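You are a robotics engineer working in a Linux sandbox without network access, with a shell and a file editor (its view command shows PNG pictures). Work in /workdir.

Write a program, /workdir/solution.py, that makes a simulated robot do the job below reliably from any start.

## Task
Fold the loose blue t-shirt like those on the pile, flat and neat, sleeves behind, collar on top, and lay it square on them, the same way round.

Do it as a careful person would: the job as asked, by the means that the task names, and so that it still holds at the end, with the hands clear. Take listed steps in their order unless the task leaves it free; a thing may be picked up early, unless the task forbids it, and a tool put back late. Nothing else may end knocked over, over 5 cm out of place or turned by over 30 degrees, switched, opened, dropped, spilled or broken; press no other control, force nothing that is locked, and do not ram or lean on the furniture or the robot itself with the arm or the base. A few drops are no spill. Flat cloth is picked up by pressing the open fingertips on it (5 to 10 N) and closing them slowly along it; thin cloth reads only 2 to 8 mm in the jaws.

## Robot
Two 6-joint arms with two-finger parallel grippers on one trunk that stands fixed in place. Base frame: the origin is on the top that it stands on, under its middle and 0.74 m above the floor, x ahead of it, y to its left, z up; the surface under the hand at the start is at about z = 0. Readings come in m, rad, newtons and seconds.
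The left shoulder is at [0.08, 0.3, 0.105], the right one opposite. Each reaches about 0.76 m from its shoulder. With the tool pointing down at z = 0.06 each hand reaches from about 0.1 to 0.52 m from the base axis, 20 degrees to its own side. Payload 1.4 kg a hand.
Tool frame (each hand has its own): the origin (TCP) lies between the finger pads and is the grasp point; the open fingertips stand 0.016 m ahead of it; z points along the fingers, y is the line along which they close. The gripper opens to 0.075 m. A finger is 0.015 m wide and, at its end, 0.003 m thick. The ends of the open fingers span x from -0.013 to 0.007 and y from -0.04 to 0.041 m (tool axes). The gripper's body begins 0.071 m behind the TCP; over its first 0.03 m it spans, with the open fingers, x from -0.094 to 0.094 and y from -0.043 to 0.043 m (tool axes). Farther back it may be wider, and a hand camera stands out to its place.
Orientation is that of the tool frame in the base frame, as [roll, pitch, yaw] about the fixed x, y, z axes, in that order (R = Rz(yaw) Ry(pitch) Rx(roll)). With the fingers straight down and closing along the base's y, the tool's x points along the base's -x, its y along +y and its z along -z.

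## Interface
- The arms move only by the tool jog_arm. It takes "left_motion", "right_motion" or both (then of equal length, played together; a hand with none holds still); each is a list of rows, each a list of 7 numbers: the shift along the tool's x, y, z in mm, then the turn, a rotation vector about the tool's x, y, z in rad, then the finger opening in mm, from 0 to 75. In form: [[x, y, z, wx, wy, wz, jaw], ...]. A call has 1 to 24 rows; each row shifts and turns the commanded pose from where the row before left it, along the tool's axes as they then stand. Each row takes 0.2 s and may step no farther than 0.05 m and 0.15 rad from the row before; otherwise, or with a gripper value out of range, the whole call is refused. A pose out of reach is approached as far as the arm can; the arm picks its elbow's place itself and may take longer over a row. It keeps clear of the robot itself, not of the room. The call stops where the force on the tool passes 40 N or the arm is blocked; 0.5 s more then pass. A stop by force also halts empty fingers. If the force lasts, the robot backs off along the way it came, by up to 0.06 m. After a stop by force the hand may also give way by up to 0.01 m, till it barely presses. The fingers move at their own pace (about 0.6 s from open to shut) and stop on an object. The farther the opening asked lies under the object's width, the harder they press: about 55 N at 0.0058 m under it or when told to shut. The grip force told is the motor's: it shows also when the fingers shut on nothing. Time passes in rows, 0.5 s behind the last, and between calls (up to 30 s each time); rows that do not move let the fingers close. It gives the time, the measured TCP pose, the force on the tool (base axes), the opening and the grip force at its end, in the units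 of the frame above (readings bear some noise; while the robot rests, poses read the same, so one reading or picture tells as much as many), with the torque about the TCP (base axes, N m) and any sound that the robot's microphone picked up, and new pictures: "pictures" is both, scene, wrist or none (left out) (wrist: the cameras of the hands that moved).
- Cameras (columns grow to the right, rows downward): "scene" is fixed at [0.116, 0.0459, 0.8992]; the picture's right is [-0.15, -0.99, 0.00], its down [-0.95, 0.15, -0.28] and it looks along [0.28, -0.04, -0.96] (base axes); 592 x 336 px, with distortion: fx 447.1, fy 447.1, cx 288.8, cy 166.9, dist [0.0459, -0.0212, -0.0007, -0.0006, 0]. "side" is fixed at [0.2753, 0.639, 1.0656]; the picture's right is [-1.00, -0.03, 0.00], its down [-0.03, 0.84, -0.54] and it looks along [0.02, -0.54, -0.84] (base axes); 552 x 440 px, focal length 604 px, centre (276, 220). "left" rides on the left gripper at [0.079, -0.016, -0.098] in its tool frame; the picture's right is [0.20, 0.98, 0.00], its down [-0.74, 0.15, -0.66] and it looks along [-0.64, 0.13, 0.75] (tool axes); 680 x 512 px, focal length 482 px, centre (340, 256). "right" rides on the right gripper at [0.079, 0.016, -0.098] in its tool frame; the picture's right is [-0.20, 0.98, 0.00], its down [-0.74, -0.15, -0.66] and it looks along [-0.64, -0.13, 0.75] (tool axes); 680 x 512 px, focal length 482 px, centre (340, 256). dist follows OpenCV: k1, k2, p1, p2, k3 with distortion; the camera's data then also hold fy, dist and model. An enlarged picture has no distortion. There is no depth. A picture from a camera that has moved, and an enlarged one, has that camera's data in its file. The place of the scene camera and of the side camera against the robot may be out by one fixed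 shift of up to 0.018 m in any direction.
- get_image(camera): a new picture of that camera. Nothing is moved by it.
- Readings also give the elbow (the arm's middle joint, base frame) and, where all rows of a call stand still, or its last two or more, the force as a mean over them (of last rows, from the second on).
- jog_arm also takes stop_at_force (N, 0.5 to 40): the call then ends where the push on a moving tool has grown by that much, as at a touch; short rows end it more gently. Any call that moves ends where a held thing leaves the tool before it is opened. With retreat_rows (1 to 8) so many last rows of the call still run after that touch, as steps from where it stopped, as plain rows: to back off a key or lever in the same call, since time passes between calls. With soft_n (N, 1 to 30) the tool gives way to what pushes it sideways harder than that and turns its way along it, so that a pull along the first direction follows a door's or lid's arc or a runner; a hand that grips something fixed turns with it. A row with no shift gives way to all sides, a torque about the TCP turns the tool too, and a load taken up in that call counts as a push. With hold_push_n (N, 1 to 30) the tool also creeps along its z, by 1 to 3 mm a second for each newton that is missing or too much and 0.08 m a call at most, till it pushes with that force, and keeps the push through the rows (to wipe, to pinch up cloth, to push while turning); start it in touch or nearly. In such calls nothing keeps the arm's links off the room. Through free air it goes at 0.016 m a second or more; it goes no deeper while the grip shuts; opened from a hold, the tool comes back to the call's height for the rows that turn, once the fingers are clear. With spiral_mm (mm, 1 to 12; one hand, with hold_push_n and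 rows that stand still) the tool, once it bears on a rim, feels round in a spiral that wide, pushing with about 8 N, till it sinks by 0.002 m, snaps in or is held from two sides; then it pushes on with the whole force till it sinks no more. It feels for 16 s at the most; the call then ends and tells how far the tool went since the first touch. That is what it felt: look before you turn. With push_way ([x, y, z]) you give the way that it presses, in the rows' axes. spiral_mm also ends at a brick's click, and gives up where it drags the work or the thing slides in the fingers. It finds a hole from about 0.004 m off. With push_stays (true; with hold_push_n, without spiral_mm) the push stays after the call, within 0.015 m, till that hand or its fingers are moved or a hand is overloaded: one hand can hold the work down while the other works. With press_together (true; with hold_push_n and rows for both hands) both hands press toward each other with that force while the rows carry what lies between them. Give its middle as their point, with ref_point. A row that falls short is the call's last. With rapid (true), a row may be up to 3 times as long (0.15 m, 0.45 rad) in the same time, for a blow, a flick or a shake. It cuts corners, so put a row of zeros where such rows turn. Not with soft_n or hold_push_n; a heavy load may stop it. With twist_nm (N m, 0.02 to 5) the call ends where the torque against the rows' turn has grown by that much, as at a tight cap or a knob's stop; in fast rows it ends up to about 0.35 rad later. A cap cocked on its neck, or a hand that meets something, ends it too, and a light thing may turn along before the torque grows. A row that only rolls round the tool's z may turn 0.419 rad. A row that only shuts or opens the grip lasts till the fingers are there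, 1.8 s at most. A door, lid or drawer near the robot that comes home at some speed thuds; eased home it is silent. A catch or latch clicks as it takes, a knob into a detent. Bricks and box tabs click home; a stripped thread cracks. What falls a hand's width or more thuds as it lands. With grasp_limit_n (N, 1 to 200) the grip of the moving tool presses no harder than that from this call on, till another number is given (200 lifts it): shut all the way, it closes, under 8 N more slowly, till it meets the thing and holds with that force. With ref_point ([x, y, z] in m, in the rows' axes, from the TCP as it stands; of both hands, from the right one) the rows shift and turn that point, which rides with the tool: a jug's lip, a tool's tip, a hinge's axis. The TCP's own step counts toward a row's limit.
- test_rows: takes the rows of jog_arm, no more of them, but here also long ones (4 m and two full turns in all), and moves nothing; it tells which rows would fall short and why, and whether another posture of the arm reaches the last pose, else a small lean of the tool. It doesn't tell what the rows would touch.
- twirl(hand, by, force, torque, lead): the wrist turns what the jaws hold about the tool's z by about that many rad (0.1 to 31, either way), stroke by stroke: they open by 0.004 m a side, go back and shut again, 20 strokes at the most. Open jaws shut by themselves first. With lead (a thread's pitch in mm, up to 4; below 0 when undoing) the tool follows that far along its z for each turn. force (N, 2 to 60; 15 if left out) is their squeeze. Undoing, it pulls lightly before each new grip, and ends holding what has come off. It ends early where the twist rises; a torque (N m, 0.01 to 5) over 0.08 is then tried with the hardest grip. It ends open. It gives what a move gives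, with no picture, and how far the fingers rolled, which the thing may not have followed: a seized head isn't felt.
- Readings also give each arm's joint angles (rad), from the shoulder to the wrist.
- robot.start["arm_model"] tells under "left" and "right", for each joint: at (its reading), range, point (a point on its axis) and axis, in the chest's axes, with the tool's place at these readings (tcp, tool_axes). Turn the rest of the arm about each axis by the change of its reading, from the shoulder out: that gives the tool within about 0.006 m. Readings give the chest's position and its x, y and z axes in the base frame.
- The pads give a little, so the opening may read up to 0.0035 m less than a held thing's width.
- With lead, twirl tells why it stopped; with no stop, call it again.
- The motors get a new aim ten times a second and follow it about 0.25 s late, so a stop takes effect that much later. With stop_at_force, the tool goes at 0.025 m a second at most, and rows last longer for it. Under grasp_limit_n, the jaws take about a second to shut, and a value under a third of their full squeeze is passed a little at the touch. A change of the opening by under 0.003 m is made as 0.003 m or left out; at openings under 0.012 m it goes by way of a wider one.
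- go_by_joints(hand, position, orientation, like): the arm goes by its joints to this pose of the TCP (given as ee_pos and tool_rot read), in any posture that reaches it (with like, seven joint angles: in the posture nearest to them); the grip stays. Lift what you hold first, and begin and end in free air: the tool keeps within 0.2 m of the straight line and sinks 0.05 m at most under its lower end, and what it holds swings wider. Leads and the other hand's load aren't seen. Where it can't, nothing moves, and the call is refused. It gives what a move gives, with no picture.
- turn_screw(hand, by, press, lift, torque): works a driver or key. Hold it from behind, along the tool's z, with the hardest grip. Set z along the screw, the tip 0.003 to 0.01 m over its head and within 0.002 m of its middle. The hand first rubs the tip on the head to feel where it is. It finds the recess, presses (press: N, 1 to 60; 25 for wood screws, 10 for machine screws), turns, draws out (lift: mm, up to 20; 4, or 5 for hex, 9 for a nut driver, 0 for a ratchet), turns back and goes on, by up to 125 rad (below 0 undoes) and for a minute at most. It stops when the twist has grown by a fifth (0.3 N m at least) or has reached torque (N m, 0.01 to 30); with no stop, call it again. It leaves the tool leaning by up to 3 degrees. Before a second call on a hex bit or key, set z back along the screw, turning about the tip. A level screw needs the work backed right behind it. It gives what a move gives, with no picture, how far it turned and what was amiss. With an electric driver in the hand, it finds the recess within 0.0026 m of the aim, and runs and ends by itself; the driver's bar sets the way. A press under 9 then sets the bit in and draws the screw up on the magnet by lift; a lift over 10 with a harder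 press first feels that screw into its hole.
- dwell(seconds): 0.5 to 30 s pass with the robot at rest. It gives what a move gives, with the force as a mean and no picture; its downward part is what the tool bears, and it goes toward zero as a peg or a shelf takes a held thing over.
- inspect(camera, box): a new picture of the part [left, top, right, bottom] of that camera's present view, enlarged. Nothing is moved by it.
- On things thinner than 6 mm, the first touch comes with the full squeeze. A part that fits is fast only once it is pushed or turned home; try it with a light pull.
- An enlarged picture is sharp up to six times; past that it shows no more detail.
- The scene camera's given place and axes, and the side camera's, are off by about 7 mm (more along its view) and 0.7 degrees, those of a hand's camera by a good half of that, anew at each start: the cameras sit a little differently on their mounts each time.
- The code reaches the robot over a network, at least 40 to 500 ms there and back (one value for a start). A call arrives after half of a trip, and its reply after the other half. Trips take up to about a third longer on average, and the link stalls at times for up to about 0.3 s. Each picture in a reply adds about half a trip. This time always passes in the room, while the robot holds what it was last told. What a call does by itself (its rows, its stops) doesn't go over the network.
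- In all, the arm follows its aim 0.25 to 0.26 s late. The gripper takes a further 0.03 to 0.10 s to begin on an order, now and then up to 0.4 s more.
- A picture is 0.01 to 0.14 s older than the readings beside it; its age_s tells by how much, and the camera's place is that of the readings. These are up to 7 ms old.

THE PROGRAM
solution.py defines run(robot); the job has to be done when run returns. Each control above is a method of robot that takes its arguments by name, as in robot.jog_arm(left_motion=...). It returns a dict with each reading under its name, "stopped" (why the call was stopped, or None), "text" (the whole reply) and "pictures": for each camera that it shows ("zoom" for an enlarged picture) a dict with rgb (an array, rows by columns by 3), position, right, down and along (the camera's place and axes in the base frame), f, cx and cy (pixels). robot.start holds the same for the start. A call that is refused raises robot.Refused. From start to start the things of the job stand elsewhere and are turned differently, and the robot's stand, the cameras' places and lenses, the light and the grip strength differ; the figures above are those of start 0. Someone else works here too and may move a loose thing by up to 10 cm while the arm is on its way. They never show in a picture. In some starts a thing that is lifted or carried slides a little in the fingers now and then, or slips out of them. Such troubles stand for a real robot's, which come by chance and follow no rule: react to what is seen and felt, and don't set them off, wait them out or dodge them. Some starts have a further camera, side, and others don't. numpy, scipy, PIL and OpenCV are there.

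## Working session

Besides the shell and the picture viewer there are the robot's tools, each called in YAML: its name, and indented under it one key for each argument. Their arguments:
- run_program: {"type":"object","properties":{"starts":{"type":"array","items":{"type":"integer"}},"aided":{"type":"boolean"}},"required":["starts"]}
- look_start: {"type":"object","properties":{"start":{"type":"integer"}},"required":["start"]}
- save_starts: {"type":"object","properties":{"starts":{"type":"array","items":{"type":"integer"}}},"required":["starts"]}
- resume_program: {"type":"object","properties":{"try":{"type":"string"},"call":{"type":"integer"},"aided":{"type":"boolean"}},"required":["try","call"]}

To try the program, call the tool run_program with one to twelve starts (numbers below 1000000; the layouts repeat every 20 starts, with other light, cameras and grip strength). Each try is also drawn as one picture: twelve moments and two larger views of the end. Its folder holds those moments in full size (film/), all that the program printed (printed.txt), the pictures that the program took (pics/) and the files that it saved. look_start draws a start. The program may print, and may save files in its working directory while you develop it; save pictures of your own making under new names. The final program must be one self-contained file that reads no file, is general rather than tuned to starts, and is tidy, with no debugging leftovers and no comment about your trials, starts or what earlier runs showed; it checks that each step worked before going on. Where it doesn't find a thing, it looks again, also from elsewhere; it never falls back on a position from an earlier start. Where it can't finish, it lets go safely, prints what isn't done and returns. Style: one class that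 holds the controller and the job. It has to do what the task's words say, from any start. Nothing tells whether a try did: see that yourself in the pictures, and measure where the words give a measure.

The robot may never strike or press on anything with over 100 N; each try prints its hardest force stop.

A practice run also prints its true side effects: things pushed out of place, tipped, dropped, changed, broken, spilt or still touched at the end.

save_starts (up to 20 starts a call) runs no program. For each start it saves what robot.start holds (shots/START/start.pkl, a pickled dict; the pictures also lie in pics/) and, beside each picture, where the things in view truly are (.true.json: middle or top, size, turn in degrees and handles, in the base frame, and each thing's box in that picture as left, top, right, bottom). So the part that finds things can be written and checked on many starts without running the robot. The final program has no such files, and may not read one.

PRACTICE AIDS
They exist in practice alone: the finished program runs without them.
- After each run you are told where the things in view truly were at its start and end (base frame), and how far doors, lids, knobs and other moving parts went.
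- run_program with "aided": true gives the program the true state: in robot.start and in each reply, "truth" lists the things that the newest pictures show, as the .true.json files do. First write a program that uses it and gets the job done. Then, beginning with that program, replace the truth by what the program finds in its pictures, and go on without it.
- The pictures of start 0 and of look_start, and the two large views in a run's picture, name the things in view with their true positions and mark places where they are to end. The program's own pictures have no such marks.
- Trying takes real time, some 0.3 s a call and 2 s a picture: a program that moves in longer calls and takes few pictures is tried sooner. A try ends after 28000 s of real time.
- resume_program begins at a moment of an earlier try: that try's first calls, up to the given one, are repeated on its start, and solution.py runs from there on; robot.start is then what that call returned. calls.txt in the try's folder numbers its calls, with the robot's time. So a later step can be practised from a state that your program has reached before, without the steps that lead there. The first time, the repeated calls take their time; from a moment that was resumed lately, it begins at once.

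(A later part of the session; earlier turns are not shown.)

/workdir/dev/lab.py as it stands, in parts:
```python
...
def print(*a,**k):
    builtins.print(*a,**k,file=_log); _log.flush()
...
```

```bash
cd /workdir; cat dev/lab.py; cat dev/e11.py; cat dev/fake.py; cat dev/fk.sh; cat dev/tops.py; cat dev/err.sh
```

```text
import builtins, time, os
_log=open('log.txt','w')
def print(*a,**k):
    builtins.print(*a,**k,file=_log); _log.flush()
np.set_printoptions(precision=3,suppress=True,linewidth=200)
def Rx(a): return turn([a,0,0])
def Ry(a): return turn([0,a,0])
def Rz(a): return turn([0,0,a])
LAY={0.364:0,0.369:1,0.317:2,0.305:3,0.329:4,0.44:5,0.337:6,0.378:7,0.414:8,0.356:9,0.496:10,0.413:11,0.361:12,0.428:13,0.372:14,0.386:15,0.366:16,0.463:17,0.309:18,0.37:19}
PARK={'left':(np.array([0.22,0.47,0.13]),tool(0.8,0.1,0.8)),'right':(np.array([0.3,-0.3,0.12]),tool(0,0.1,0))}
class Lab(Core):
    def __init__(s,robot):
        super().__init__(robot); s.t0=time.time(); s.n=0; s.scene=robot.start['pictures'].get('scene')
        s.truth=robot.start.get('truth')
    def do(s,tag,paths,**kw):
        ok=s.play(paths,**kw); r=s.last
        o='%s rt%.0f t%.1f %s'%(tag,time.time()-s.t0,r['time'],r['stopped'] or '')
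        for h in paths:
            p,R=s.measured(h); c,C=paths[h][-1][:2]
            o+='\n    %s p%s err%s rot%s F%s w%.1f g%.0f'%(h[0],np.round(p*1000,1),np.round((p-c)*1000,1),np.round(np.degrees(turn_vector(R@C.T)),1),r[h+'_contact_force'],r[h+'_gripper_width']*1000,r[h+'_finger_force'])
        ex=[l for l in r['text'].split('\n') if not l.startswith(('left_','right_','chest','time:','left joints','right joints','stopped','pictures'))]
        print(o,*(['\n    >>',ex] if ex else []))
        for c,p in r.get('pictures',{}).items(): s.save(tag+'_'+c,p)
        return ok
    def save(s,name,p):
        import json
        f='%02d_%s'%(s.n,name); s.n+=1
        cv2.imwrite(f+'.png',p['rgb'][...,::-1])
        json.dump({k:(v.tolist() if isinstance(v,np.ndarray) else v) for k,v in p.items() if k!='rgb'},open(f+'.json','w'))
    def zoom(s,name,P=(0.33,0,0),half=0.34,cam='scene'):
        if cam=='scene':
            if s.scene is None: s.scene=s.robot.get_image(camera='scene')['pictures']['scene']
            c=s.scene
        else: c=s.robot.start['pictures'][cam]
        uv=project(c,np.array([P]))[0]; w=c['f']*half/np.linalg.norm(np.array(P)-c['position'])
        H,W=c['rgb'].shape[:2]
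        box=[int(max(0,uv[0]-w)),int(max(0,uv[1]-w*.8)),int(min(W,uv[0]+w)),int(min(H,uv[1]+w*.8))]
        r=s.robot.inspect(camera=cam,box=box); s.save(name,r['pictures']['zoom']); s.pic=r['pictures']['zoom']
        if r.get('truth'): s.truth=r['truth']
        print(name,s.shirt())
    def shirt(s):
        t=s.truth; t=t['things'] if isinstance(t,dict) else t
        return [x for x in t if x['name']=='blue t-shirt'][0]
    def true_frame(s):
        t=s.shirt(); oc=np.array(t['own_corners']); o=(oc[0]+oc[1])/2; a=np.array(t['neck'])-o
        return np.array([o[0],o[1],np.arctan2(a[1],a[0])])
    def park(s,hands=HANDS):
        s.do('park',{h:s.swing(h,*PARK[h],44) for h in hands})
    def slide(s,A,B,g=None,push=3,spread=0.003):
        if g is None:
            g={}
            for h in HANDS:
                v=0.135*SIDE[h]; m=(place(B,0.25,v)-place(A,0.25,v))[0]
                g[h]=(0.24+0.08*np.clip(m/0.05,-1,1),v)
        T={h:tool(A[2],0.3 if place(A,*g[h])[0]>0.45 else 0.0,A[2]) for h in g}
        z={h:s.touch_height(T[h],40)+0.004 for h in g}
        s.do('over',{h:s.swing(h,place(A,*g[h],0.08),T[h],40) for h in g})
        s.do('press',{h:s.line(h,(place(A,*g[h],z[h]+0.008),T[h],40,0),(place(A,*g[h],z[h]),T[h],40,0),(place(A,*g[h],z[h]),T[h],40,push),step=0.025) for h in g})
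        z={h:s.measured(h)[0][2] for h in g}
        n=int(max(np.linalg.norm(place(B,*g[h])-place(A,*g[h])) for h in g)/0.015)+2
        P={h:[(place(A+(B-A)*t,g[h][0],g[h][1]+SIDE[h]*spread*min(1,3*t),z[h]),Rz((B-A)[2]*t)@T[h],40,push) for t in np.arange(1,n+1)/n] for h in g}
        s.do('slide',P)
        s.do('up',{h:[(*P[h][-1][:3],0)]+s.line(h,(P[h][-1][0]+0.07*UP,P[h][-1][1],40,0),step=0.025) for h in g})
    def pinch(s,G,push=6,still=1.0,n=7,pics=None):
        """G: hand -> (inner finger spot, R, jaw, sign of the outer finger along tool y)"""
        def at(h,jaw,dz=0):
            p,R,j0,sg=G[h]; e=sg*R[:,1]*[1,1,0]
            w=j0+(jaw-j0)*still
            return p*[1,1,0]+e*w/2000-TIP*R[:,2]*[1,1,0]+UP*(s.touch_height(R,jaw)+dz)
        s.do('over',{h:s.swing(h,at(h,G[h][2],0.05),G[h][1],G[h][2]) for h in G})
        s.do('press',{h:s.line(h,(at(h,G[h][2],0.008),G[h][1],G[h][2],0),(at(h,G[h][2]),G[h][1],G[h][2],0),(at(h,G[h][2]),G[h][1],G[h][2],push),step=0.025) for h in G},**({'pictures':'wrist'} if pics else {}))
        dz={h:s.measured(h)[0][2]-at(h,G[h][2])[2] for h in G}
        P={h:[(at(h,j,dz[h]),G[h][1],j,push) for j in list(np.linspace(G[h][2],0,n+1)[1:])+[0,0]] for h in G}
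        if not s.do('close',P,**({'pictures':'wrist'} if pics else {})):
            s.do('close2',{h:P[h][-2:] for h in P})
        return {h:P[h][-1][0] for h in P}
    fix=(np.eye(2),np.zeros(2))
    def contour(s,z=0.003,near=(0.35,0.0)):
        low=np.array([0.03,-0.42]); cell=0.0015
        b=blueness(top_view(s.pic,low,(0.75,0.36),z,cell)); m=(b>0.09).astype(np.uint8)
        m=cv2.morphologyEx(m,cv2.MORPH_OPEN,np.ones((3,3)))
        cs=[c[:,0,::-1]*cell+low for c in cv2.findContours(m,cv2.RETR_EXTERNAL,cv2.CHAIN_APPROX_NONE)[0] if len(c)>150]
        c=min(cs,key=lambda c:np.linalg.norm(c.mean(0)-near))
        return c@s.fix[0].T+s.fix[1]
    def fit(s,c,S):
        tree=cKDTree(along(OUTLINE,0.001))
        r=least_squares(lambda x:tree.query(into(x,c[::4])/x[3])[0],[*S,1.0],loss='cauchy',f_scale=0.003,x_scale=[1,1,3,3],diff_step=None)
        return r.x,np.mean(r.fun<0.004)
    def calib(s):
        T=s.true_frame(); x,q=s.fit(s.contour(),T); A=flat_turn(T[2]-x[2])/x[3]; s.fix=(A,T[:2]-A@x[:2]); print('calib',x,T,q)
    def widths(s,S,us=(0.02,0.12,0.22,0.32,0.40)):
        c=into(S,s.contour(0.006)); o=[]
        for u in us:
            v=c[abs(c[:,0]-u)<0.004,1]; o.append((int(v.max()*1000),int(v.min()*1000)) if len(v) else None)
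        print('W',o,'u %.0f %.0f'%(c[:,0].min()*1000,c[:,0].max()*1000)); return c
    def let_go(s,E,wipe=0.02,open_=30,lift=0.07):
        O={}
        for h,(p1,R,e) in E.items():
            O[h]=[(p1,R,j,0) for j in (14,open_,open_)]+s.line(h,(p1+wipe*e+0.006*UP,R,open_,0),(p1+(wipe+0.005)*e+lift*UP,R,open_,0),step=0.02,start=(p1,R,open_,0))
        s.do('off',O)
    def sleeve(s,h,S,sk=0.65,sh=0.045,du=0.0,bow=0.0,F=0.10,y1=0.0,pics=None,rows=16):
        side=SIDE[h]; W=lambda u,v,z=0.0:place(S,u,side*v,z); depth=0.022
        e=np.array([0.2505,0.206])+sk*np.array([0.0855,0.054]); n=np.array([-0.523,0.852])
        def T(t):
            y=S[2]+side*(0.55+(y1-0.55)*t); return tool(y,0.12*(1-t),y-side*np.pi/2)
        p0=s.pinch({h:(W(*(e-n*depth)),T(0),40,side)},push=4,pics=pics)[h]
        tip0=p0+TIP*T(0)[:,2]; tip1=W(e[0]+du,2*F-e[1]+0.01,0.016 if side>0 else 0.022); uh=W(1,0)-W(0,0); vh=W(0,1)-W(0,0)
        def arc(t):
            a=np.pi*t; k=(1-np.cos(a))/2; R=T(k)
            return (tip0+(tip1-tip0)*k+(UP*sh-uh*bow)*np.sin(a)-TIP*R[:,2],R,0,0)
        P=[arc(t) for t in np.linspace(0,1,rows+1)]
        s.do('arc',{h:P}); s.let_go({h:(*P[-1][:2],-vh)}); s.park([h])
    def half(s,S,hands,v=0.073,lean=0.48,height=0.07,end=0.43,tilt=0.14,depth=0.026,lean1=0.3,zend=0.03,rows=20,pics=1,wipe=0.015):
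        def T(h,t):
            side=SIDE[h]; y=S[2]-side*np.pi/2
            return turn(place([0,0,S[2]],0,-1)*(tilt+(lean1-tilt)*t))@tool(y,lean,y)
        p0=s.pinch({h:(place(S,depth,SIDE[h]*v),T(h,0),42,-SIDE[h]) for h in hands},push=4,pics=pics)
        uh=place([0,0,S[2]],1,0); P={}
        for h in hands:
            tip0=p0[h]+TIP*T(h,0)[:,2]; tip1=place(S,end-0.01,SIDE[h]*v,zend); P[h]=[]
            for t in np.linspace(0,1,rows+1):
                a=np.pi*t; k=(1-np.cos(a))/2; R=T(h,k)
                P[h].append((tip0+(tip1-tip0)*k+UP*height*np.sin(a)-TIP*R[:,2],R,0,0))
        s.do('arc',P,pictures='wrist'); s.let_go({h:(*P[h][-1][:2],uh) for h in hands},wipe=wipe,lift=0.06)
        s.park(hands)
def run(robot):
    b=Lab(robot); k=LAY[b.shirt()['centre'][0]]
    A={0:dict(),1:dict(sh=0.03),2:dict(sk=0.75,du=0.012,bow=0.015),3:dict(sk=0.55),4:dict(du=0.012,bow=0.02),5:dict(sk=0.75,du=0.022,bow=0.03),
       6:dict(sk=0.55,sh=0.03,du=0.005,bow=0.01),7:dict(y1=-0.5),8:dict(sh=0.06,du=0.012,bow=0.035),9:dict(sk=0.75,du=0.012),10:dict(sk=0.65,y1=0.5),11:dict(sk=0.8,du=0.02,bow=0.02,sh=0.03)}[k]
    H={0:dict(hands=HANDS),1:dict(hands=HANDS,height=0.12),2:dict(hands=HANDS,height=0.04),3:dict(hands=HANDS,lean=0.45,v=0.078),4:dict(hands=HANDS,v=0.068,lean=0.52),5:dict(hands=HANDS,height=0.16)}.get(k) or \
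      dict(hands=['left'],v=0.0,lean=0.1,height={6:0.04,7:0.07,8:0.1,9:0.14,10:0.055,11:0.085}[k],tilt=0.1)
    print(A,H)
    for h in HANDS: b.anchor(h)
    B=np.array([0.135,0,0.0])
    b.slide(b.true_frame(),B); b.park(); b.zoom('flat'); b.calib()
    S=b.true_frame(); print(S)
    for h in HANDS: b.sleeve(h,S,**A)
    b.zoom('sides'); c=b.widths(S)
    S2=S.copy(); S2[:2]=place(S,np.median(c[(c[:,0]<0.05)&(abs(c[:,1])<0.05),0]),(c[c[:,0]<0.04,1].max()+c[c[:,0]<0.04,1].min())/2)[:2]
    if len(H['hands'])==1:
        B=np.array([0.155,-0.07,0.3]); b.slide(S2,B,{'left':(0.33,0.05),'right':(0.08,-0.05)},spread=0); b.park(['right']); S2=B
    b.half(S2,**H); b.zoom('half'); b.widths(S2,(0.25,0.33,0.41))
"""kinematic stand-in for the robot: checks rows and logs clearances"""
import sys,pickle,json,glob,os,numpy as np
sys.path.insert(0,'/workdir/dev')
from scipy.spatial.transform import Rotation as Rot
import caps,plan
class Fake:
    class Refused(Exception): pass
    def __init__(s,n):
        s.start=pickle.load(open('/workdir/shots/%d/start.pkl'%n,'rb'))
        t=json.load(open('/workdir/shots/%d/pics/000_scene.true.json'%n)); s.start['truth']=t['things'] if isinstance(t,dict) else t
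        s.K=caps.kins(s.start['arm_model']); s.t=0; s.q={}; s.pose={}; s.jaw={}
        for h in s.K:
            s.q[h]=s.K[h].at.copy(); s.pose[h]=s.K[h].fk(s.q[h]); s.jaw[h]=75
    def reply(s):
        r=dict(stopped=None,text='',time=s.t,pictures={})
        for h in s.K:
            p,R=s.pose[h]; p=p.copy(); p[2]=max(p[2],0.017); r[h+'_ee_pos']=p; r[h+'_tool_rot']=Rot.from_matrix(R).as_euler('xyz'); r[h+'_joint angles']=np.insert(s.q[h],2,0)
            r[h+'_contact_force']=[0,0,0]; r[h+'_gripper_width']=max(0.002,s.jaw[h]/1000); r[h+'_finger_force']=0
        return r
    def go_by_joints(s,hand,position,orientation):
        s.pose[hand]=(np.array(position),Rot.from_euler('xyz',orientation).as_matrix()); s.q[hand],_=s.K[hand].ik(*s.pose[hand],s.q[hand],margin=0); return s.reply()
    def jog_arm(s,left_motion=None,right_motion=None,**k):
        M={h:m for h,m in (('left',left_motion),('right',right_motion)) if m}; n=len(next(iter(M.values()))); assert n<=24
        E=0;pair=9;body=9;tab=9;ymin=9;xmax=0
        for i in range(n):
            for h,m in M.items():
                r=np.array(m[i]); assert np.linalg.norm(r[:3])<=50 and np.linalg.norm(r[3:6])<=0.15 and 0<=r[6]<=75,r
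                p,R=s.pose[h]; s.pose[h]=(p+R@r[:3]/1000,R@Rot.from_rotvec(r[3:6]).as_matrix()); s.jaw[h]=r[6]
                s.q[h],e=s.K[h].ik(*s.pose[h],s.q[h],margin=0); E=max(E,e)
                tab=min(tab,(plan.BOX@s.pose[h][1].T+s.pose[h][0])[:,2].min())
            F={h:caps.frames(s.K[h],s.q[h]) for h in s.K}
            pair=min(pair,caps.pair(F['left'],F['right'],caps.C0).min())
            for h in M:
                body=min(body,caps.body(F[h],caps.C0,caps.POLE0)); a,b=caps.segs(F[h],caps.C0); r=caps.C0[:,7]
                xmax=max(xmax,(np.maximum(a[:,0],b[:,0])+r).max()); ymin=min(ymin,(np.minimum(a[:,1],b[:,1])-r).min())
        s.t+=0.2*n+0.8; r=s.reply(); r['text']='n%d ik%.0f pair%.0f body%.0f tab%.0f xmax%.0f ymin%.0f'%(n,E*1000,pair*1000,body*1000,tab*1000,xmax*1000,ymin*1000); return r
    def get_image(s,camera):
        r=s.reply(); r['pictures']={camera:s.start['pictures'][camera]}; return r
    def inspect(s,camera,box):
        r=s.reply(); r['pictures']={'zoom':s.start['pictures'][camera]}; return r
    def dwell(s,seconds): s.t+=seconds; return s.reply()
if __name__=='__main__':
    os.makedirs('/tmp/fk',exist_ok=True); os.chdir('/tmp/fk')
    g={}; exec(open('/workdir/solution.py').read(),g)
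    if 'Lab' in g:
        L=g['Lab']; sl=L.slide
        def slide(s,A,B,*a,**k): sl(s,A,B,*a,**k); s.true_frame=lambda:B
        L.slide=slide; L.calib=lambda s:0; L.widths=lambda s,*a:np.array([[0,0.1],[0,-0.1],[0,0]])
    g['run'](Fake(int(sys.argv[1])))
python3 /workdir/dev/fake.py $1; awk '/^[a-z]/{t=$1} />>/{print "   ",t,$2,$3,$4,$5,$6,$7,$8}' /tmp/fk/log.txt | tr -d "'[]"
"""usage: tops.py out.png cols name[,name] folders...  rectified views with a grid"""
import sys,glob,re,os; sys.path.insert(0,'/workdir/dev')
from base import *
X0,X1,Y0,Y1=[float(v) for v in os.environ.get('BOX','0.06,0.64,-0.22,0.22').split(',')]; RES=float(os.environ.get('RES',0.0014))
out,cols,names=sys.argv[1],int(sys.argv[2]),sys.argv[3].split(','); ims=[]
for d in sys.argv[4:]:
    for n in names:
        f=sorted(glob.glob(d+'/[0-9][0-9]_%s.png'%n))
        if not f: im=np.zeros((len(np.arange(X1,X0,-RES)),len(np.arange(Y1,Y0,-RES)),3),np.uint8)
        else:
            c=loadcam(f[-1]); im=topview(c,X0,X1,Y0,Y1,float(os.environ.get('Z',0.005)),RES)[...,::-1].copy()
            im=(255*(im/255.)**0.7).astype(np.uint8)
            for y in np.arange(-0.3,0.71,0.1):
                for x in np.arange(0,0.71,0.1): cv2.circle(im,(int((Y1-y)/RES),int((X1-x)/RES)),2,(0,0,255),-1)
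        cv2.putText(im,re.sub('.*start','',d)+' '+n,(3,14),0,0.5,(0,0,200),2); ims.append(im)
while len(ims)%cols: ims.append(ims[0]*0)
cv2.imwrite(out,np.vstack([np.hstack(ims[i:i+cols]) for i in range(0,len(ims),cols)]))
for d in "$@"; do grep -E -B2 '>>' $d/log.txt | grep -E '^[a-z]|>>' | grep -v '^.*>> ..stops so far' | cut -c1-200 | head -4 | sed "s#^#${d##*start} #"; grep -A2 -E '^arc' $d/log.txt | grep -oE ' w[0-9.]+' | tr -d '\n' | sed "s#^#${d##*start} jaws#"; echo; done
```

```bash
cd /workdir; ls runs | tail -20; cat runs/013_start4/log.txt | cut -c1-220; ls runs/013_start4; cat shots/4/pics/000_scene.true.json | head -c 3000
```

```text
012_start2
012_start3
012_start4
012_start5
012_start6
012_start7
012_start8
012_start9
013_start0
013_start1
013_start10
013_start11
013_start2
013_start3
013_start4
013_start5
013_start6
013_start7
013_start8
013_start9
{'du': 0.012, 'bow': 0.02} {'hands': ('left', 'right'), 'v': 0.068, 'lean': 0.52}
over rt2 t3.3 
    l p[375.3  95.8  83.2] err[-1.   0.1  3.2] rot[-0.2 -0.7 -1.5] F[-6.4, 2.9, -0.7] w40.0 g0
    r p[ 375.5 -185.3   73.8] err[-0.3  0.2 -6.2] rot[-0.7  0.6 -0.1] F[6.5, 1.9, 1.2] w40.0 g0
press rt6 t4.9 
    l p[373.8  95.3  17.7] err[-2.5 -0.4 -2.3] rot[0.7 0.2 0.1] F[-0.3, -0.3, 6.5] w40.0 g0
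    r p[ 373.9 -184.7   18.5] err[-1.9  0.8 -1.5] rot[-0.5 -0.   0. ] F[0.3, -0.5, 5.6] w40.0 g0
slide rt19 t6.9 
    l p[453.7 137.2  18.9] err[-1.3 -0.8  1.2] rot[ 0.6 -0.1  0.5] F[-9.2, 2.1, 1.0] w40.0 g0
    r p[ 378.6 -138.9   19.6] err[ 2.3 -0.9  1.1] rot[-0.7 -0.6  0.2] F[-5.5, -3.3, 0.7] w40.0 g0
up rt28 t8.3 
    l p[457.5 140.5  82.9] err[ 2.5  2.5 -4.8] rot[ 0.2 -1.1 -0.4] F[4.9, -2.6, -1.7] w40.0 g0
    r p[ 378.  -137.9   85.6] err[ 1.7  0.1 -2.9] rot[-0.7 -0.5 -0.6] F[0.8, 0.2, -2.4] w40.0 g0
park rt30 t11.3 
    l p[217.9 472.1 128.7] err[-2.1  2.1 -1.3] rot[0.7 1.4 0.2] F[2.8, 2.0, 2.9] w43.9 g0
    r p[ 302.  -306.4  118.7] err[ 2.  -6.4 -1.3] rot[-1.3 -0.   0.2] F[4.8, 0.8, 2.6] w43.9 g0
flat {'name': 'blue t-shirt', 'centre': [0.373, -0.004, 0.002], 'corners': [[0.492, -0.252, 0.003], [0.48, 0.251, 0.002], [0.138, 0.153, 0.002], [0.151, -0.179, 0.002]], 'top_z': 0.007, 'own_corners': [[0.151, -0.179, 0.
calib [ 0.141 -0.012  0.029  0.965] [ 0.145 -0.013  0.035] 0.9772727272727273
[ 0.145 -0.013  0.035]
over rt32 t14.1 
    l p[443.2 236.7  70.2] err[ 1.2 -1.8  1.7] rot[-0.3 -0.8 -0.8] F[-6.7, 0.6, -2.4] w40.0 g0
press rt34 t15.5 
    l p[439.8 234.7  16.4] err[-2.2 -3.8 -2.1] rot[-0.3  0.4 -0.1] F[1.4, 0.1, 7.6] w40.0 g0
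close rt48 t17.8 
    l p[447.1 225.   14.9] err[-5.9  3.   0.9] rot[0.  1.2 0.5] F[-8.1, 1.7, 3.2] w2.7 g9
arc rt76 t21.8 
    l p[465.2 -34.1  37.9] err[ 1.7 -1.2  5.9] rot[ -7.7 -10.    1.1] F[-4.1, 4.3, 0.4] w2.7 g9
off rt95 t24.2 
    l p[464.4 -56.8  94.8] err[ 0.   1.1 -7.2] rot[-13.7 -15.4   3.1] F[3.2, -1.8, -1.6] w30.1 g0
park rt99 t28.4 
    l p[219.1 472.1 128.6] err[-0.9  2.1 -1.4] rot[0.5 0.6 0.3] F[3.4, 3.3, 3.3] w43.9 g0
over rt100 t30.0 
    r p[ 463.4 -241.9   68.8] err[4.4 1.1 0.3] rot[ 0.1 -1.1  1. ] F[-6.2, -0.9, -2.6] w40.0 g0
press rt104 t31.3 
    r p[ 455.2 -240.7   18.3] err[-3.8  2.3 -0.2] rot[ 0.2  0.7 -0.6] F[1.1, -0.6, 7.1] w40.0 g0
close rt124 t33.7 
    r p[ 466.2 -227.3   18.4] err[-2.6 -1.6  2.5] rot[ 0.1  0.7 -0.6] F[-8.3, -2.7, 2.8] w2.5 g29
arc rt156 t37.7 
    r p[463.4  29.1  46.6] err[ 2.1 -0.2  8.6] rot[  7.7 -10.5  -1. ] F[-5.1, -3.2, -0.1] w2.3 g28
off rt212 t45.5 
    r p[455.1  51.2  96.3] err[ -5.3  -3.  -11.7] rot[ 13.1 -14.5  -2.8] F[0.8, 0.2, -2.4] w30.4 g0
park rt215 t48.2 
    r p[ 299.8 -300.1  118.7] err[-0.2 -0.1 -1.3] rot[-0.5  0.3 -0.4] F[2.9, 0.5, 2.5] w44.5 g0
sides {'name': 'blue t-shirt', 'centre': [0.373, -0.01, 0.007], 'corners': [[0.569, -0.087, 0.003], [0.568, 0.077, 0.005], [0.142, 0.071, 0.006], [0.147, -0.107, 0.005]], 'top_z': 0.029, 'own_corners': [[0.149, -0.085, 0
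W [(82, -96), (82, -93), (79, -88), (78, -89), (79, -90)] u -2 448
over rt221 t53.2 
    l p[144.1  55.1  68. ] err[-3.2 -1.1 -1.4] rot[ 0.2  1.  -0.7] F[1.1, -3.6, 2.1] w41.0 g0
    r p[150.7 -94.7  69.4] err[-1.9  0.9 -0. ] rot[ 0.4 -0.2  1.1] F[1.1, 3.2, 2.2] w41.4 g0
press rt229 t54.6 
    l p[144.4  56.1  18.9] err[-2.9 -0.1 -0.5] rot[ 0.2  0.5 -1.3] F[-1.1, 1.0, 9.1] w41.0 g0
    r p[ 145.9 -103.9   21.4] err[-6.7 -8.3  2. ] rot[-2.7  1.2  1.6] F[-1.9, -4.7, 19.7] w41.4 g0
close rt244 t56.3 stopped in row 6 (right hand): the force on the tool passed its limit at 40 N (the readings are from after the stop); the commanded pose is now the measured one
    l p[159.7  50.   21.4] err[-8.4 -6.9  5.4] rot[-2.  -0.5 -0.7] F[0.4, 0.7, 2.8] w3.4 g5
    r p[150.8 -96.3  21.8] err[-22.6  -1.4   3.3] rot[-0.5  3.8  1.6] F[1.2, -0.1, -0.1] w5.4 g0 
    >> ['stops so far: 1, the hardest at 40 N']
close2 rt252 t57.4 
    l p[163.1  50.5  20.7] err[-5.  -6.4  4.7] rot[-1.5  1.  -0.9] F[-4.3, 2.6, 5.6] w2.0 g59
    r p[166.2 -96.   20.5] err[-7.2 -1.1  2. ] rot[0.2 1.9 0.5] F[-4.7, 0.8, 11.4] w1.4 g59 
    >> ['stops so far: 1, the hardest at 40 N']
arc rt291 t62.2 
    l p[554.2  72.6  43.3] err[-5.4  1.9  0. ] rot[ 0.6  0.5 -0.3] F[1.4, -0.6, 2.9] w2.0 g59
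    r p[559.8 -87.8  39.4] err[-5.2 -6.7 -3.9] rot[-0.7  0.9  0.2] F[0.0, 0.1, 2.1] w1.4 g59 
    >> ['stops so far: 1, the hardest at 40 N']
off rt309 t64.5 
    l p[582.7  71.4 112.4] err[ 3.1 -0.   9.1] rot[-0.4 -2.1 -0.3] F[-11.0, 3.2, -3.4] w29.9 g0
    r p[589.7 -83.3 106.7] err[ 4.7 -2.9  3.4] rot[ 0.1 -1.9  0.3] F[-10.2, -3.1, -2.1] w30.2 g0 
    >> ['stops so far: 1, the hardest at 40 N']
park rt315 t69.7 
    l p[217.4 470.4 132.6] err[-2.6  0.4  2.6] rot[0.4 0.9 0.1] F[3.2, 2.1, 2.7] w43.9 g0
    r p[ 293.6 -305.2  117. ] err[-6.4 -5.2 -3. ] rot[-1.4  2.  -0.8] F[5.4, -0.2, 1.2] w44.3 g0 
    >> ['stops so far: 1, the hardest at 40 N']
half {'name': 'blue t-shirt', 'centre': [0.465, -0.007, 0.013], 'corners': [[0.586, -0.071, 0.015], [0.575, 0.087, 0.02], [0.366, 0.072, 0.018], [0.379, -0.092, 0.015]], 'top_z': 0.04, 'own_corners': [[0.582, -0.039, 0.0
W [(88, -85), (91, -84), (95, -87)] u 227 447
00_flat.json
00_flat.png
01_sides.json
01_sides.png
02_press_right.json
02_press_right.png
03_press_left.json
03_press_left.png
04_close_right.json
04_close_right.png
05_close_left.json
05_close_left.png
06_arc_right.json
06_arc_right.png
07_arc_left.json
07_arc_left.png
08_half.json
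08_half.png
calls.txt
film
film.png
log.txt
pics
printed.txt
solution.py
{"time_s": 0.0, "things": [{"name": "blue t-shirt", "centre": [0.329, -0.058, 0.002], "corners": [[0.509, -0.269, 0.003], [0.369, 0.216, 0.003], [0.06, 0.037, 0.002], [0.153, -0.283, 0.002]], "top_z": 0.008, "own_corners": [[0.153, -0.283, 0.002], [0.06, 0.037, 0.002], [0.369, 0.216, 0.003], [0.509, -0.269, 0.003]], "lies_open": 1.0, "neck": [0.524, -0.002, 0.002], "box": [186, 91, 435, 338]}, {"name": "folded blue t-shirt", "centre": [0.317, 0.372, 0.031], "size": [0.189, 0.229, 0.021], "yaw": -115.0, "tilt": 0, "foot_top_z": [0.021, 0.042], "box": [161, 0, 262, 82]}, {"name": "folded blue t-shirt", "centre": [0.31, 0.37, 0.01], "size": [0.189, 0.229, 0.021], "yaw": -118.0, "tilt": 0, "foot_top_z": [-0.002, 0.022], "box": [162, 26, 259, 86]}]}
```

View /workdir/start0/pics/000_scene.png

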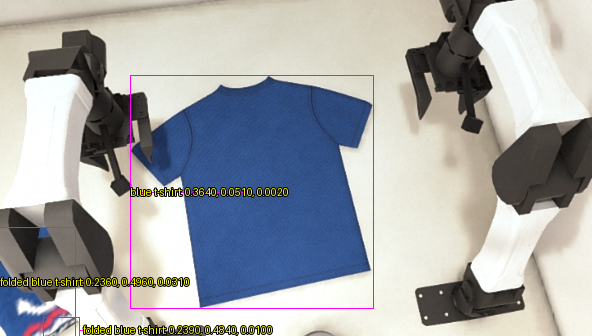

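View /workdir/start0/pics/000_side.png

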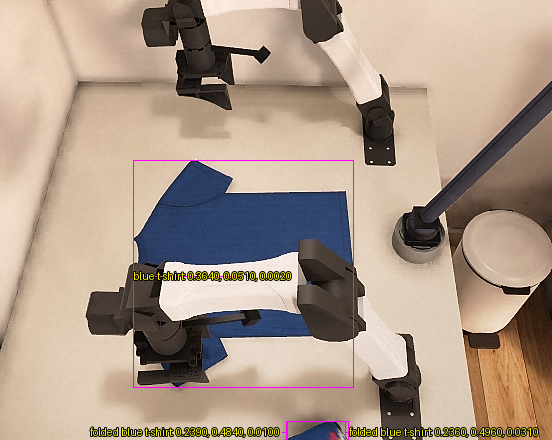

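```bash
cd /workdir; python3 dev/tops.py tmp/m.png 4 sides,half runs/013_start{1,3,4,5}; cat dev/base.py; cat dev/caps.py | head -80; sed -n 1,60p dev/plan.py
```

```text
import time, json
import numpy as np, cv2
from scipy.spatial.transform import Rotation as Rot

def rpy(r): return Rot.from_euler('xyz', r).as_matrix()
def Rz(a): return Rot.from_euler('z', a).as_matrix()
DOWN = np.diag([-1.0, 1.0, -1.0])
def tool(yaw, lean=0.0, lean_dir=0.0):
    """tool pointing down, yawed; leaned so the fingers point toward lean_dir"""
    ax = np.array([np.sin(lean_dir), -np.cos(lean_dir), 0.0])
    return Rot.from_rotvec(ax*lean).as_matrix() @ Rz(yaw) @ DOWN

class Kin:
    def __init__(s, m, chest):
        keep=[0,1,3,4,5,6]
        s.at=np.array(m['at'])[keep]; s.rng=np.array(m['range'])[keep]
        s.pt=np.array(m['point'])[keep]+chest; s.ax=np.array(m['axis'])[keep]
        s.ax/=np.linalg.norm(s.ax,axis=1)[:,None]
        s.tcp=np.array(m['tcp'])+chest; s.R=np.array(m['tool_axes']).T
    def fk(s,q,full=False):
        R=np.eye(3); t=np.zeros(3); P=[];A=[]
        for i in range(6):
            p=R@s.pt[i]+t; a=R@s.ax[i]; P.append(p);A.append(a)
            Q=cv2.Rodrigues(a*(q[i]-s.at[i]))[0]
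            R=Q@R; t=Q@(t-p)+p
        p=R@s.tcp+t; T=R@s.R
        return (p,T,np.array(P),np.array(A)) if full else (p,T)
    def ik(s,p,T,q0=None,margin=0.03,it=60):
        q=np.array(s.at if q0 is None else q0,float)
        for k in range(it):
            c,C,P,A=s.fk(q,True)
            e=np.r_[p-c,0.2*cv2.Rodrigues(T@C.T)[0].ravel()]
            if np.linalg.norm(e)<2e-4: break
            J=np.r_[np.cross(A,c-P).T,0.2*A.T]
            d=J.T@np.linalg.solve(J@J.T+1e-4*np.eye(6),e)
            d*=min(1,0.4/max(1e-9,np.abs(d).max()))
            q=np.clip(q+d,s.rng[:,0]+margin,s.rng[:,1]-margin)
        return q,np.linalg.norm(e)

def project(cam,P):
    P=np.asarray(P,float); d=P-cam['position']
    z=d@cam['along']; x=d@cam['right']/z; y=d@cam['down']/z
    if 'dist' in cam:
        k1,k2,p1,p2,k3=cam['dist']; r2=np.minimum(x*x+y*y,1.5); g=1+k1*r2+k2*r2*r2+k3*r2**3
        x,y=x*g+2*p1*x*y+p2*(r2+2*x*x), y*g+p1*(r2+2*y*y)+2*p2*x*y
    uv=np.stack([cam['cx']+cam['f']*x,cam['cy']+cam.get('fy',cam['f'])*y],-1)
    uv[z<0.01]=-1e4
    return uv
def topview(cam,x0,x1,y0,y1,z=0.0,res=0.001,img=None):
    xs=np.arange(x1,x0,-res); ys=np.arange(y1,y0,-res)
    X,Y=np.meshgrid(xs,ys,indexing='ij')
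    uv=project(cam,np.stack([X,Y,np.full_like(X,z)],-1)).astype(np.float32)-0.5
    return cv2.remap(cam['rgb'] if img is None else img,uv[...,0],uv[...,1],cv2.INTER_LINEAR)
def loadcam(f):
    c={k:(np.array(v) if isinstance(v,list) else v) for k,v in json.load(open(f[:-4]+'.json')).items()}
    c['rgb']=cv2.imread(f)[...,::-1].copy(); return c
import sys; sys.path.insert(0,'/workdir/dev')
from base import *
def frames(K,q):
    """link frames (origin, R) : x along link / outward, y joint axis"""
    p,T,P,A=K.fk(q,True)
    def fr(o,x,y):
        x=x/np.linalg.norm(x); y=y-x*(y@x); y/=np.linalg.norm(y); return np.c_[x,y,np.cross(x,y),o]
    ay=A[1]
    out=np.cross(ay,[0,0,1.0])
    f0=fr(np.r_[P[0][:2],0],out,ay)
    f1=fr(P[1],P[2]-P[1],ay); f2=fr(P[2],P[3]-P[2],ay)
    a6=A[4]*K.sg
    f3=fr(P[3],a6,ay)
    f5=np.c_[T,p]
    return np.array([f0,f1,f2,f3,f5])
# link, a(3), b(3), r
C0=np.array([
 [0, 0,0,0.0, 0.02,0,0.10, 0.045],
 [1, 0,0,0, 0.264,0,0, 0.04],
 [2, 0,0,0, 0.06,0,0.05, 0.045],
 [2, 0.06,0,0.045, 0.25,0,0, 0.035],
 [3, 0,0,0, 0.04,0,-0.02, 0.035],
 [3, 0.04,0,-0.07, 0.08,0,-0.07, 0.035],
 [4, -0.045,0,-0.17, -0.045,0,-0.09, 0.035],
 [4, -0.06,0,-0.08, -0.02,0,-0.08, 0.045],
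 [4, -0.02,0,-0.13, 0.079,0,-0.098, 0.02],
 [4, -0.03,0,-0.05, 0,0,0.0, 0.025]])
POLE0=np.array([[0,0,0.0, 0,0,0.04, 0.05],[0,0,0.05,-0.05,0,0.6,0.025]])
def segs(F,C):
    L=F[...,C[:,0].astype(int),:,:]
    a=np.einsum('...kij,kj->...ki',L[...,:3],C[:,1:4])+L[...,3]
    b=np.einsum('...kij,kj->...ki',L[...,:3],C[:,4:7])+L[...,3]
    return a,b
def segdist(a,b,c,d):
    u=b-a;v=d-c;w=a-c
    A=(u*u).sum(-1)+1e-12;B=(u*v).sum(-1);C=(v*v).sum(-1)+1e-12;D=(u*w).sum(-1);E=(v*w).sum(-1)
    s=np.clip((B*E-C*D)/(A*C-B*B+1e-14),0,1); t=np.clip((B*s+E)/C,0,1); s=np.clip((B*t-D)/A,0,1)
    return np.linalg.norm(w+u*s[...,None]-v*t[...,None],axis=-1)
def pair(FL,FR,C):
    a,b=segs(FL,C); c,d=segs(FR,C)
    return segdist(a[...,:,None,:],b[...,:,None,:],c[...,None,:,:],d[...,None,:,:])-C[:,7][:,None]-C[:,7][None]
def body(F,C,Pl):
    a,b=segs(F,C)
    d1=segdist(a[...,1:,None,:],b[...,1:,None,:],Pl[:,:3],Pl[:,3:6])-C[1:,7][:,None]-Pl[:,6]
    d2=segdist(a[...,4:,None,:],b[...,4:,None,:],a[...,None,:2,:],b[...,None,:2,:])-C[4:,7][:,None]-C[:2,7]
    return np.minimum(d1.min((-1,-2)),d2.min((-1,-2)))
def kins(m):
    K={h:Kin(m[h],np.array([0,0,0.105])) for h in ('left','right')}
    K['left'].sg=1; K['right'].sg=-1
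    return K
from caps import *
import pickle
d=pickle.load(open('/workdir/shots/0/start.pkl','rb')); K=kins(d['arm_model'])
def Rx(a): return Rot.from_euler('x',a).as_matrix()
def Ry(a): return Rot.from_euler('y',a).as_matrix()
BOX=np.array([[x,y,-0.071] for x in(-0.094,0.094) for y in(-0.043,0.043)])
def seed(h,p,T):
    q=K[h].at.copy(); rad=np.arctan2(p[1]-K[h].pt[0][1],p[0]-0.06); q[0]=rad*K[h].ax[0][2]
    yaw=np.arctan2(-T[1,0],-T[0,0]); q[5]=np.clip(((yaw-rad+np.pi)%(2*np.pi)-np.pi)*K[h].ax[5][2],-2,2); return q
def ev(traj):
    """traj: hand -> list of (p,T). returns dict of margins"""
    F={}; out={}
    for h,path in traj.items():
        q=None; F[h]=[]; E=0; M=9; tab=9
        for p,T in path:
            q,e=K[h].ik(p,T,seed(h,p,T) if q is None else q,margin=0.0,it=40); E=max(E,e)
            rng=K[h].rng.copy(); rng[2,0]=0.45
            M=min(M,(q-rng[:,0]).min(),(rng[:,1]-q).min())
            F[h].append(frames(K[h],q)); tab=min(tab,(BOX@T.T+p)[:,2].min())
        F[h]=np.array(F[h]); a,b=segs(F[h],C0); r=C0[:,7]
        out[h[0]+'_ik']=E*1000; out[h[0]+'_jm']=M; out[h[0]+'_body']=body(F[h],C0,POLE0).min()*1000; out[h[0]+'_tab']=tab*1000
        out[h[0]+'_xmax']=(np.maximum(a[...,0],b[...,0])+r).max()*1000; out[h[0]+'_ymin']=(np.minimum(a[...,1],b[...,1])-r).min()*1000
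    if len(traj)==2:
        dd=pair(F['left'],F['right'],C0).min((1,2)); out['pair']=dd.min()*1000; out['at']=dd.argmin()
    return out
def fmt(o): return ' '.join('%s=%.*f'%(k,2 if 'jm' in k else 0,v) for k,v in o.items())
```

View /workdir/tmp/m.png

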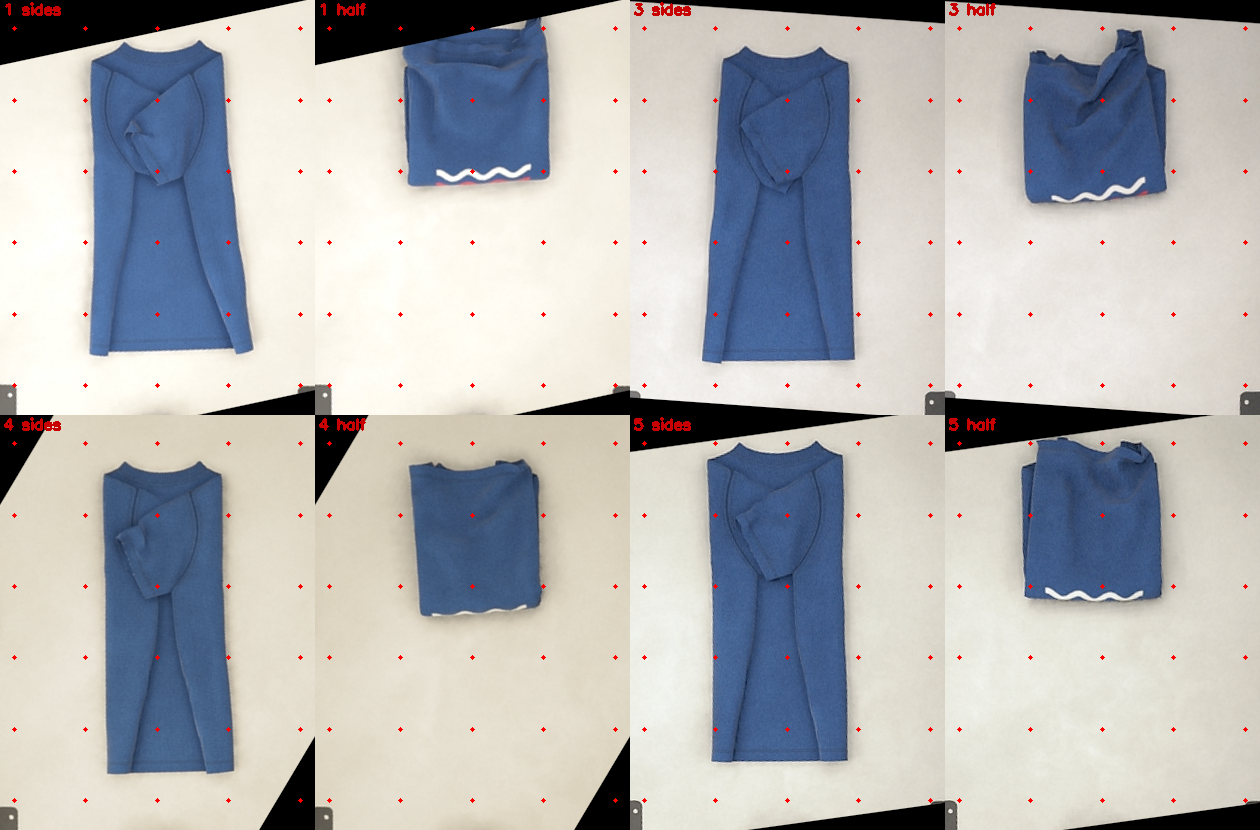

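```bash
cd /workdir; tail -4 runs/013_start4/calls.txt | cut -c1-150; tail -3 runs/013_start5/calls.txt | cut -c1-150; tail -2 runs/013_start5/log.txt | cut -c1-700; tail -2 runs/013_start4/log.txt | cut -c1-700; python3 - <<'E'
import json,numpy as np,pickle
for k in range(20):
    t=json.load(open('shots/%d/pics/000_scene.true.json'%k))['things']
    try: t+=json.load(open('shots/%d/pics/000_side.true.json'%k))['things']; side=1
    except Exception: side=0
    p=[x for x in t if x['name'].startswith('folded')]
    if not p: print(k,'none'); continue
    p=max(p,key=lambda x:x['centre'][2]); c=np.array(p['centre'][:2]); a=np.radians(p['yaw']+90); d=np.array([np.cos(a),np.sin(a)])
    n=c-0.1145*d; f=c+0.1145*d; b=np.array([0.06,0.3])
    pol=lambda x:'r%.2f a%4.0f'%(np.linalg.norm(x-b),np.degrees(np.arctan2(*(x-b)[::-1])))
    e=np.array([-d[1],d[0]])
    print(k,side,c,p['centre'][2],'psi %4.0f'%np.degrees(a),'near',pol(n),'far',pol(f),'left',pol(c+0.095*e),'right',pol(c-0.095*e))
E
```

```text
26 62.2 s jog_arm
27 64.5 s jog_arm
28 69.7 s jog_arm
29 69.8 s inspect
26 69.3 s jog_arm
27 74.6 s jog_arm
28 74.8 s inspect
half {'name': 'blue t-shirt', 'centre': [0.469, 0.012, 0.012], 'corners': [[0.589, -0.053, 0.012], [0.593, 0.09, 0.008], [0.376, 0.104, 0.021], [0.38, -0.084, 0.014]], 'top_z': 0.038, 'own_corners': [[0.583, -0.037, 0.028], [0.596, 0.051, 0.013], [0.493, -0.01, 0.014], [0.475, 0.061, 0.016]], 'lies_open': 0.27, 'neck': [0.568, 0.014, 0.002]}
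W [(94, -97), (96, -97), (96, -92)] u 227 455
half {'name': 'blue t-shirt', 'centre': [0.465, -0.007, 0.013], 'corners': [[0.586, -0.071, 0.015], [0.575, 0.087, 0.02], [0.366, 0.072, 0.018], [0.379, -0.092, 0.015]], 'top_z': 0.04, 'own_corners': [[0.582, -0.039, 0.021], [0.575, 0.063, 0.028], [0.487, -0.081, 0.01], [0.48, 0.057, 0.01]], 'lies_open': 0.25, 'neck': [0.57, -0.004, 0.002]}
W [(88, -85), (91, -84), (95, -87)] u 227 447
0 1 [0.236 0.496] 0.031 psi   28 near r0.16 a  62 far r0.37 a  42 left r0.31 a  65 right r0.25 a  27
1 1 [0.235 0.492] 0.031 psi    6 near r0.19 a  71 far r0.35 a  35 left r0.33 a  60 right r0.21 a  28
2 1 [0.255 0.529] 0.031 psi   28 near r0.20 a  62 far r0.41 a  44 left r0.35 a  64 right r0.28 a  31
3 1 [0.277 0.518] 0.031 psi    5 near r0.23 a  64 far r0.40 a  35 left r0.38 a  56 right r0.26 a  29
4 1 [0.317 0.372] 0.031 psi  -25 near r0.19 a  38 far r0.36 a   4 left r0.34 a  28 right r0.22 a  -4
5 1 [0.241 0.469] 0.031 psi   16 near r0.15 a  63 far r0.35 a  35 left r0.30 a  59 right r0.22 a  21
6 1 [0.297 0.416] 0.031 psi  -14 near r0.19 a  49 far r0.36 a  14 left r0.33 a  39 right r0.22 a   6
7 1 [0.24  0.534] 0.031 psi   29 near r0.20 a  66 far r0.40 a  46 left r0.34 a  67 right r0.27 a  34
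8 1 [0.241 0.47 ] 0.031 psi   -6 near r0.19 a  70 far r0.33 a  28 left r0.33 a  54 right r0.19 a  24
9 1 [0.313 0.448] 0.031 psi    3 near r0.20 a  46 far r0.40 a  23 left r0.35 a  44 right r0.26 a  12
10 1 [0.27  0.468] 0.031 psi  -32 near r0.26 a  64 far r0.33 a  19 left r0.36 a  44 right r0.18 a  29
11 1 [0.28 0.39] 0.031 psi   15 near r0.12 a  29 far r0.35 a  20 left r0.27 a  43 right r0.24 a  -0
12 1 [0.327 0.524] 0.031 psi   30 near r0.24 a  45 far r0.46 a  38 left r0.38 a  54 right r0.34 a  24
13 1 [0.224 0.483] 0.031 psi    1 near r0.19 a  75 far r0.33 a  34 left r0.32 a  60 right r0.19 a  28
14 1 [0.259 0.358] 0.031 psi   14 near r0.09 a  19 far r0.32 a  15 left r0.23 a  40 right r0.22 a  -9
15 1 [0.243 0.469] 0.031 psi   19 near r0.15 a  60 far r0.36 a  35 left r0.30 a  60 right r0.23 a  20
16 1 [0.276 0.437] 0.031 psi  -29 near r0.22 a  59 far r0.33 a  14 left r0.34 a  40 right r0.18 a  18
17 1 [0.28  0.474] 0.031 psi   -2 near r0.21 a  59 far r0.38 a  27 left r0.35 a  50 right r0.23 a  20
18 1 [0.237 0.521] 0.031 psi   13 near r0.21 a  71 far r0.38 a  41 left r0.35 a  64 right r0.24 a  33
19 1 [0.256 0.432] 0.031 psi   -1 near r0.16 a  59 far r0.34 a  23 left r0.30 a  49 right r0.20 a  11
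```

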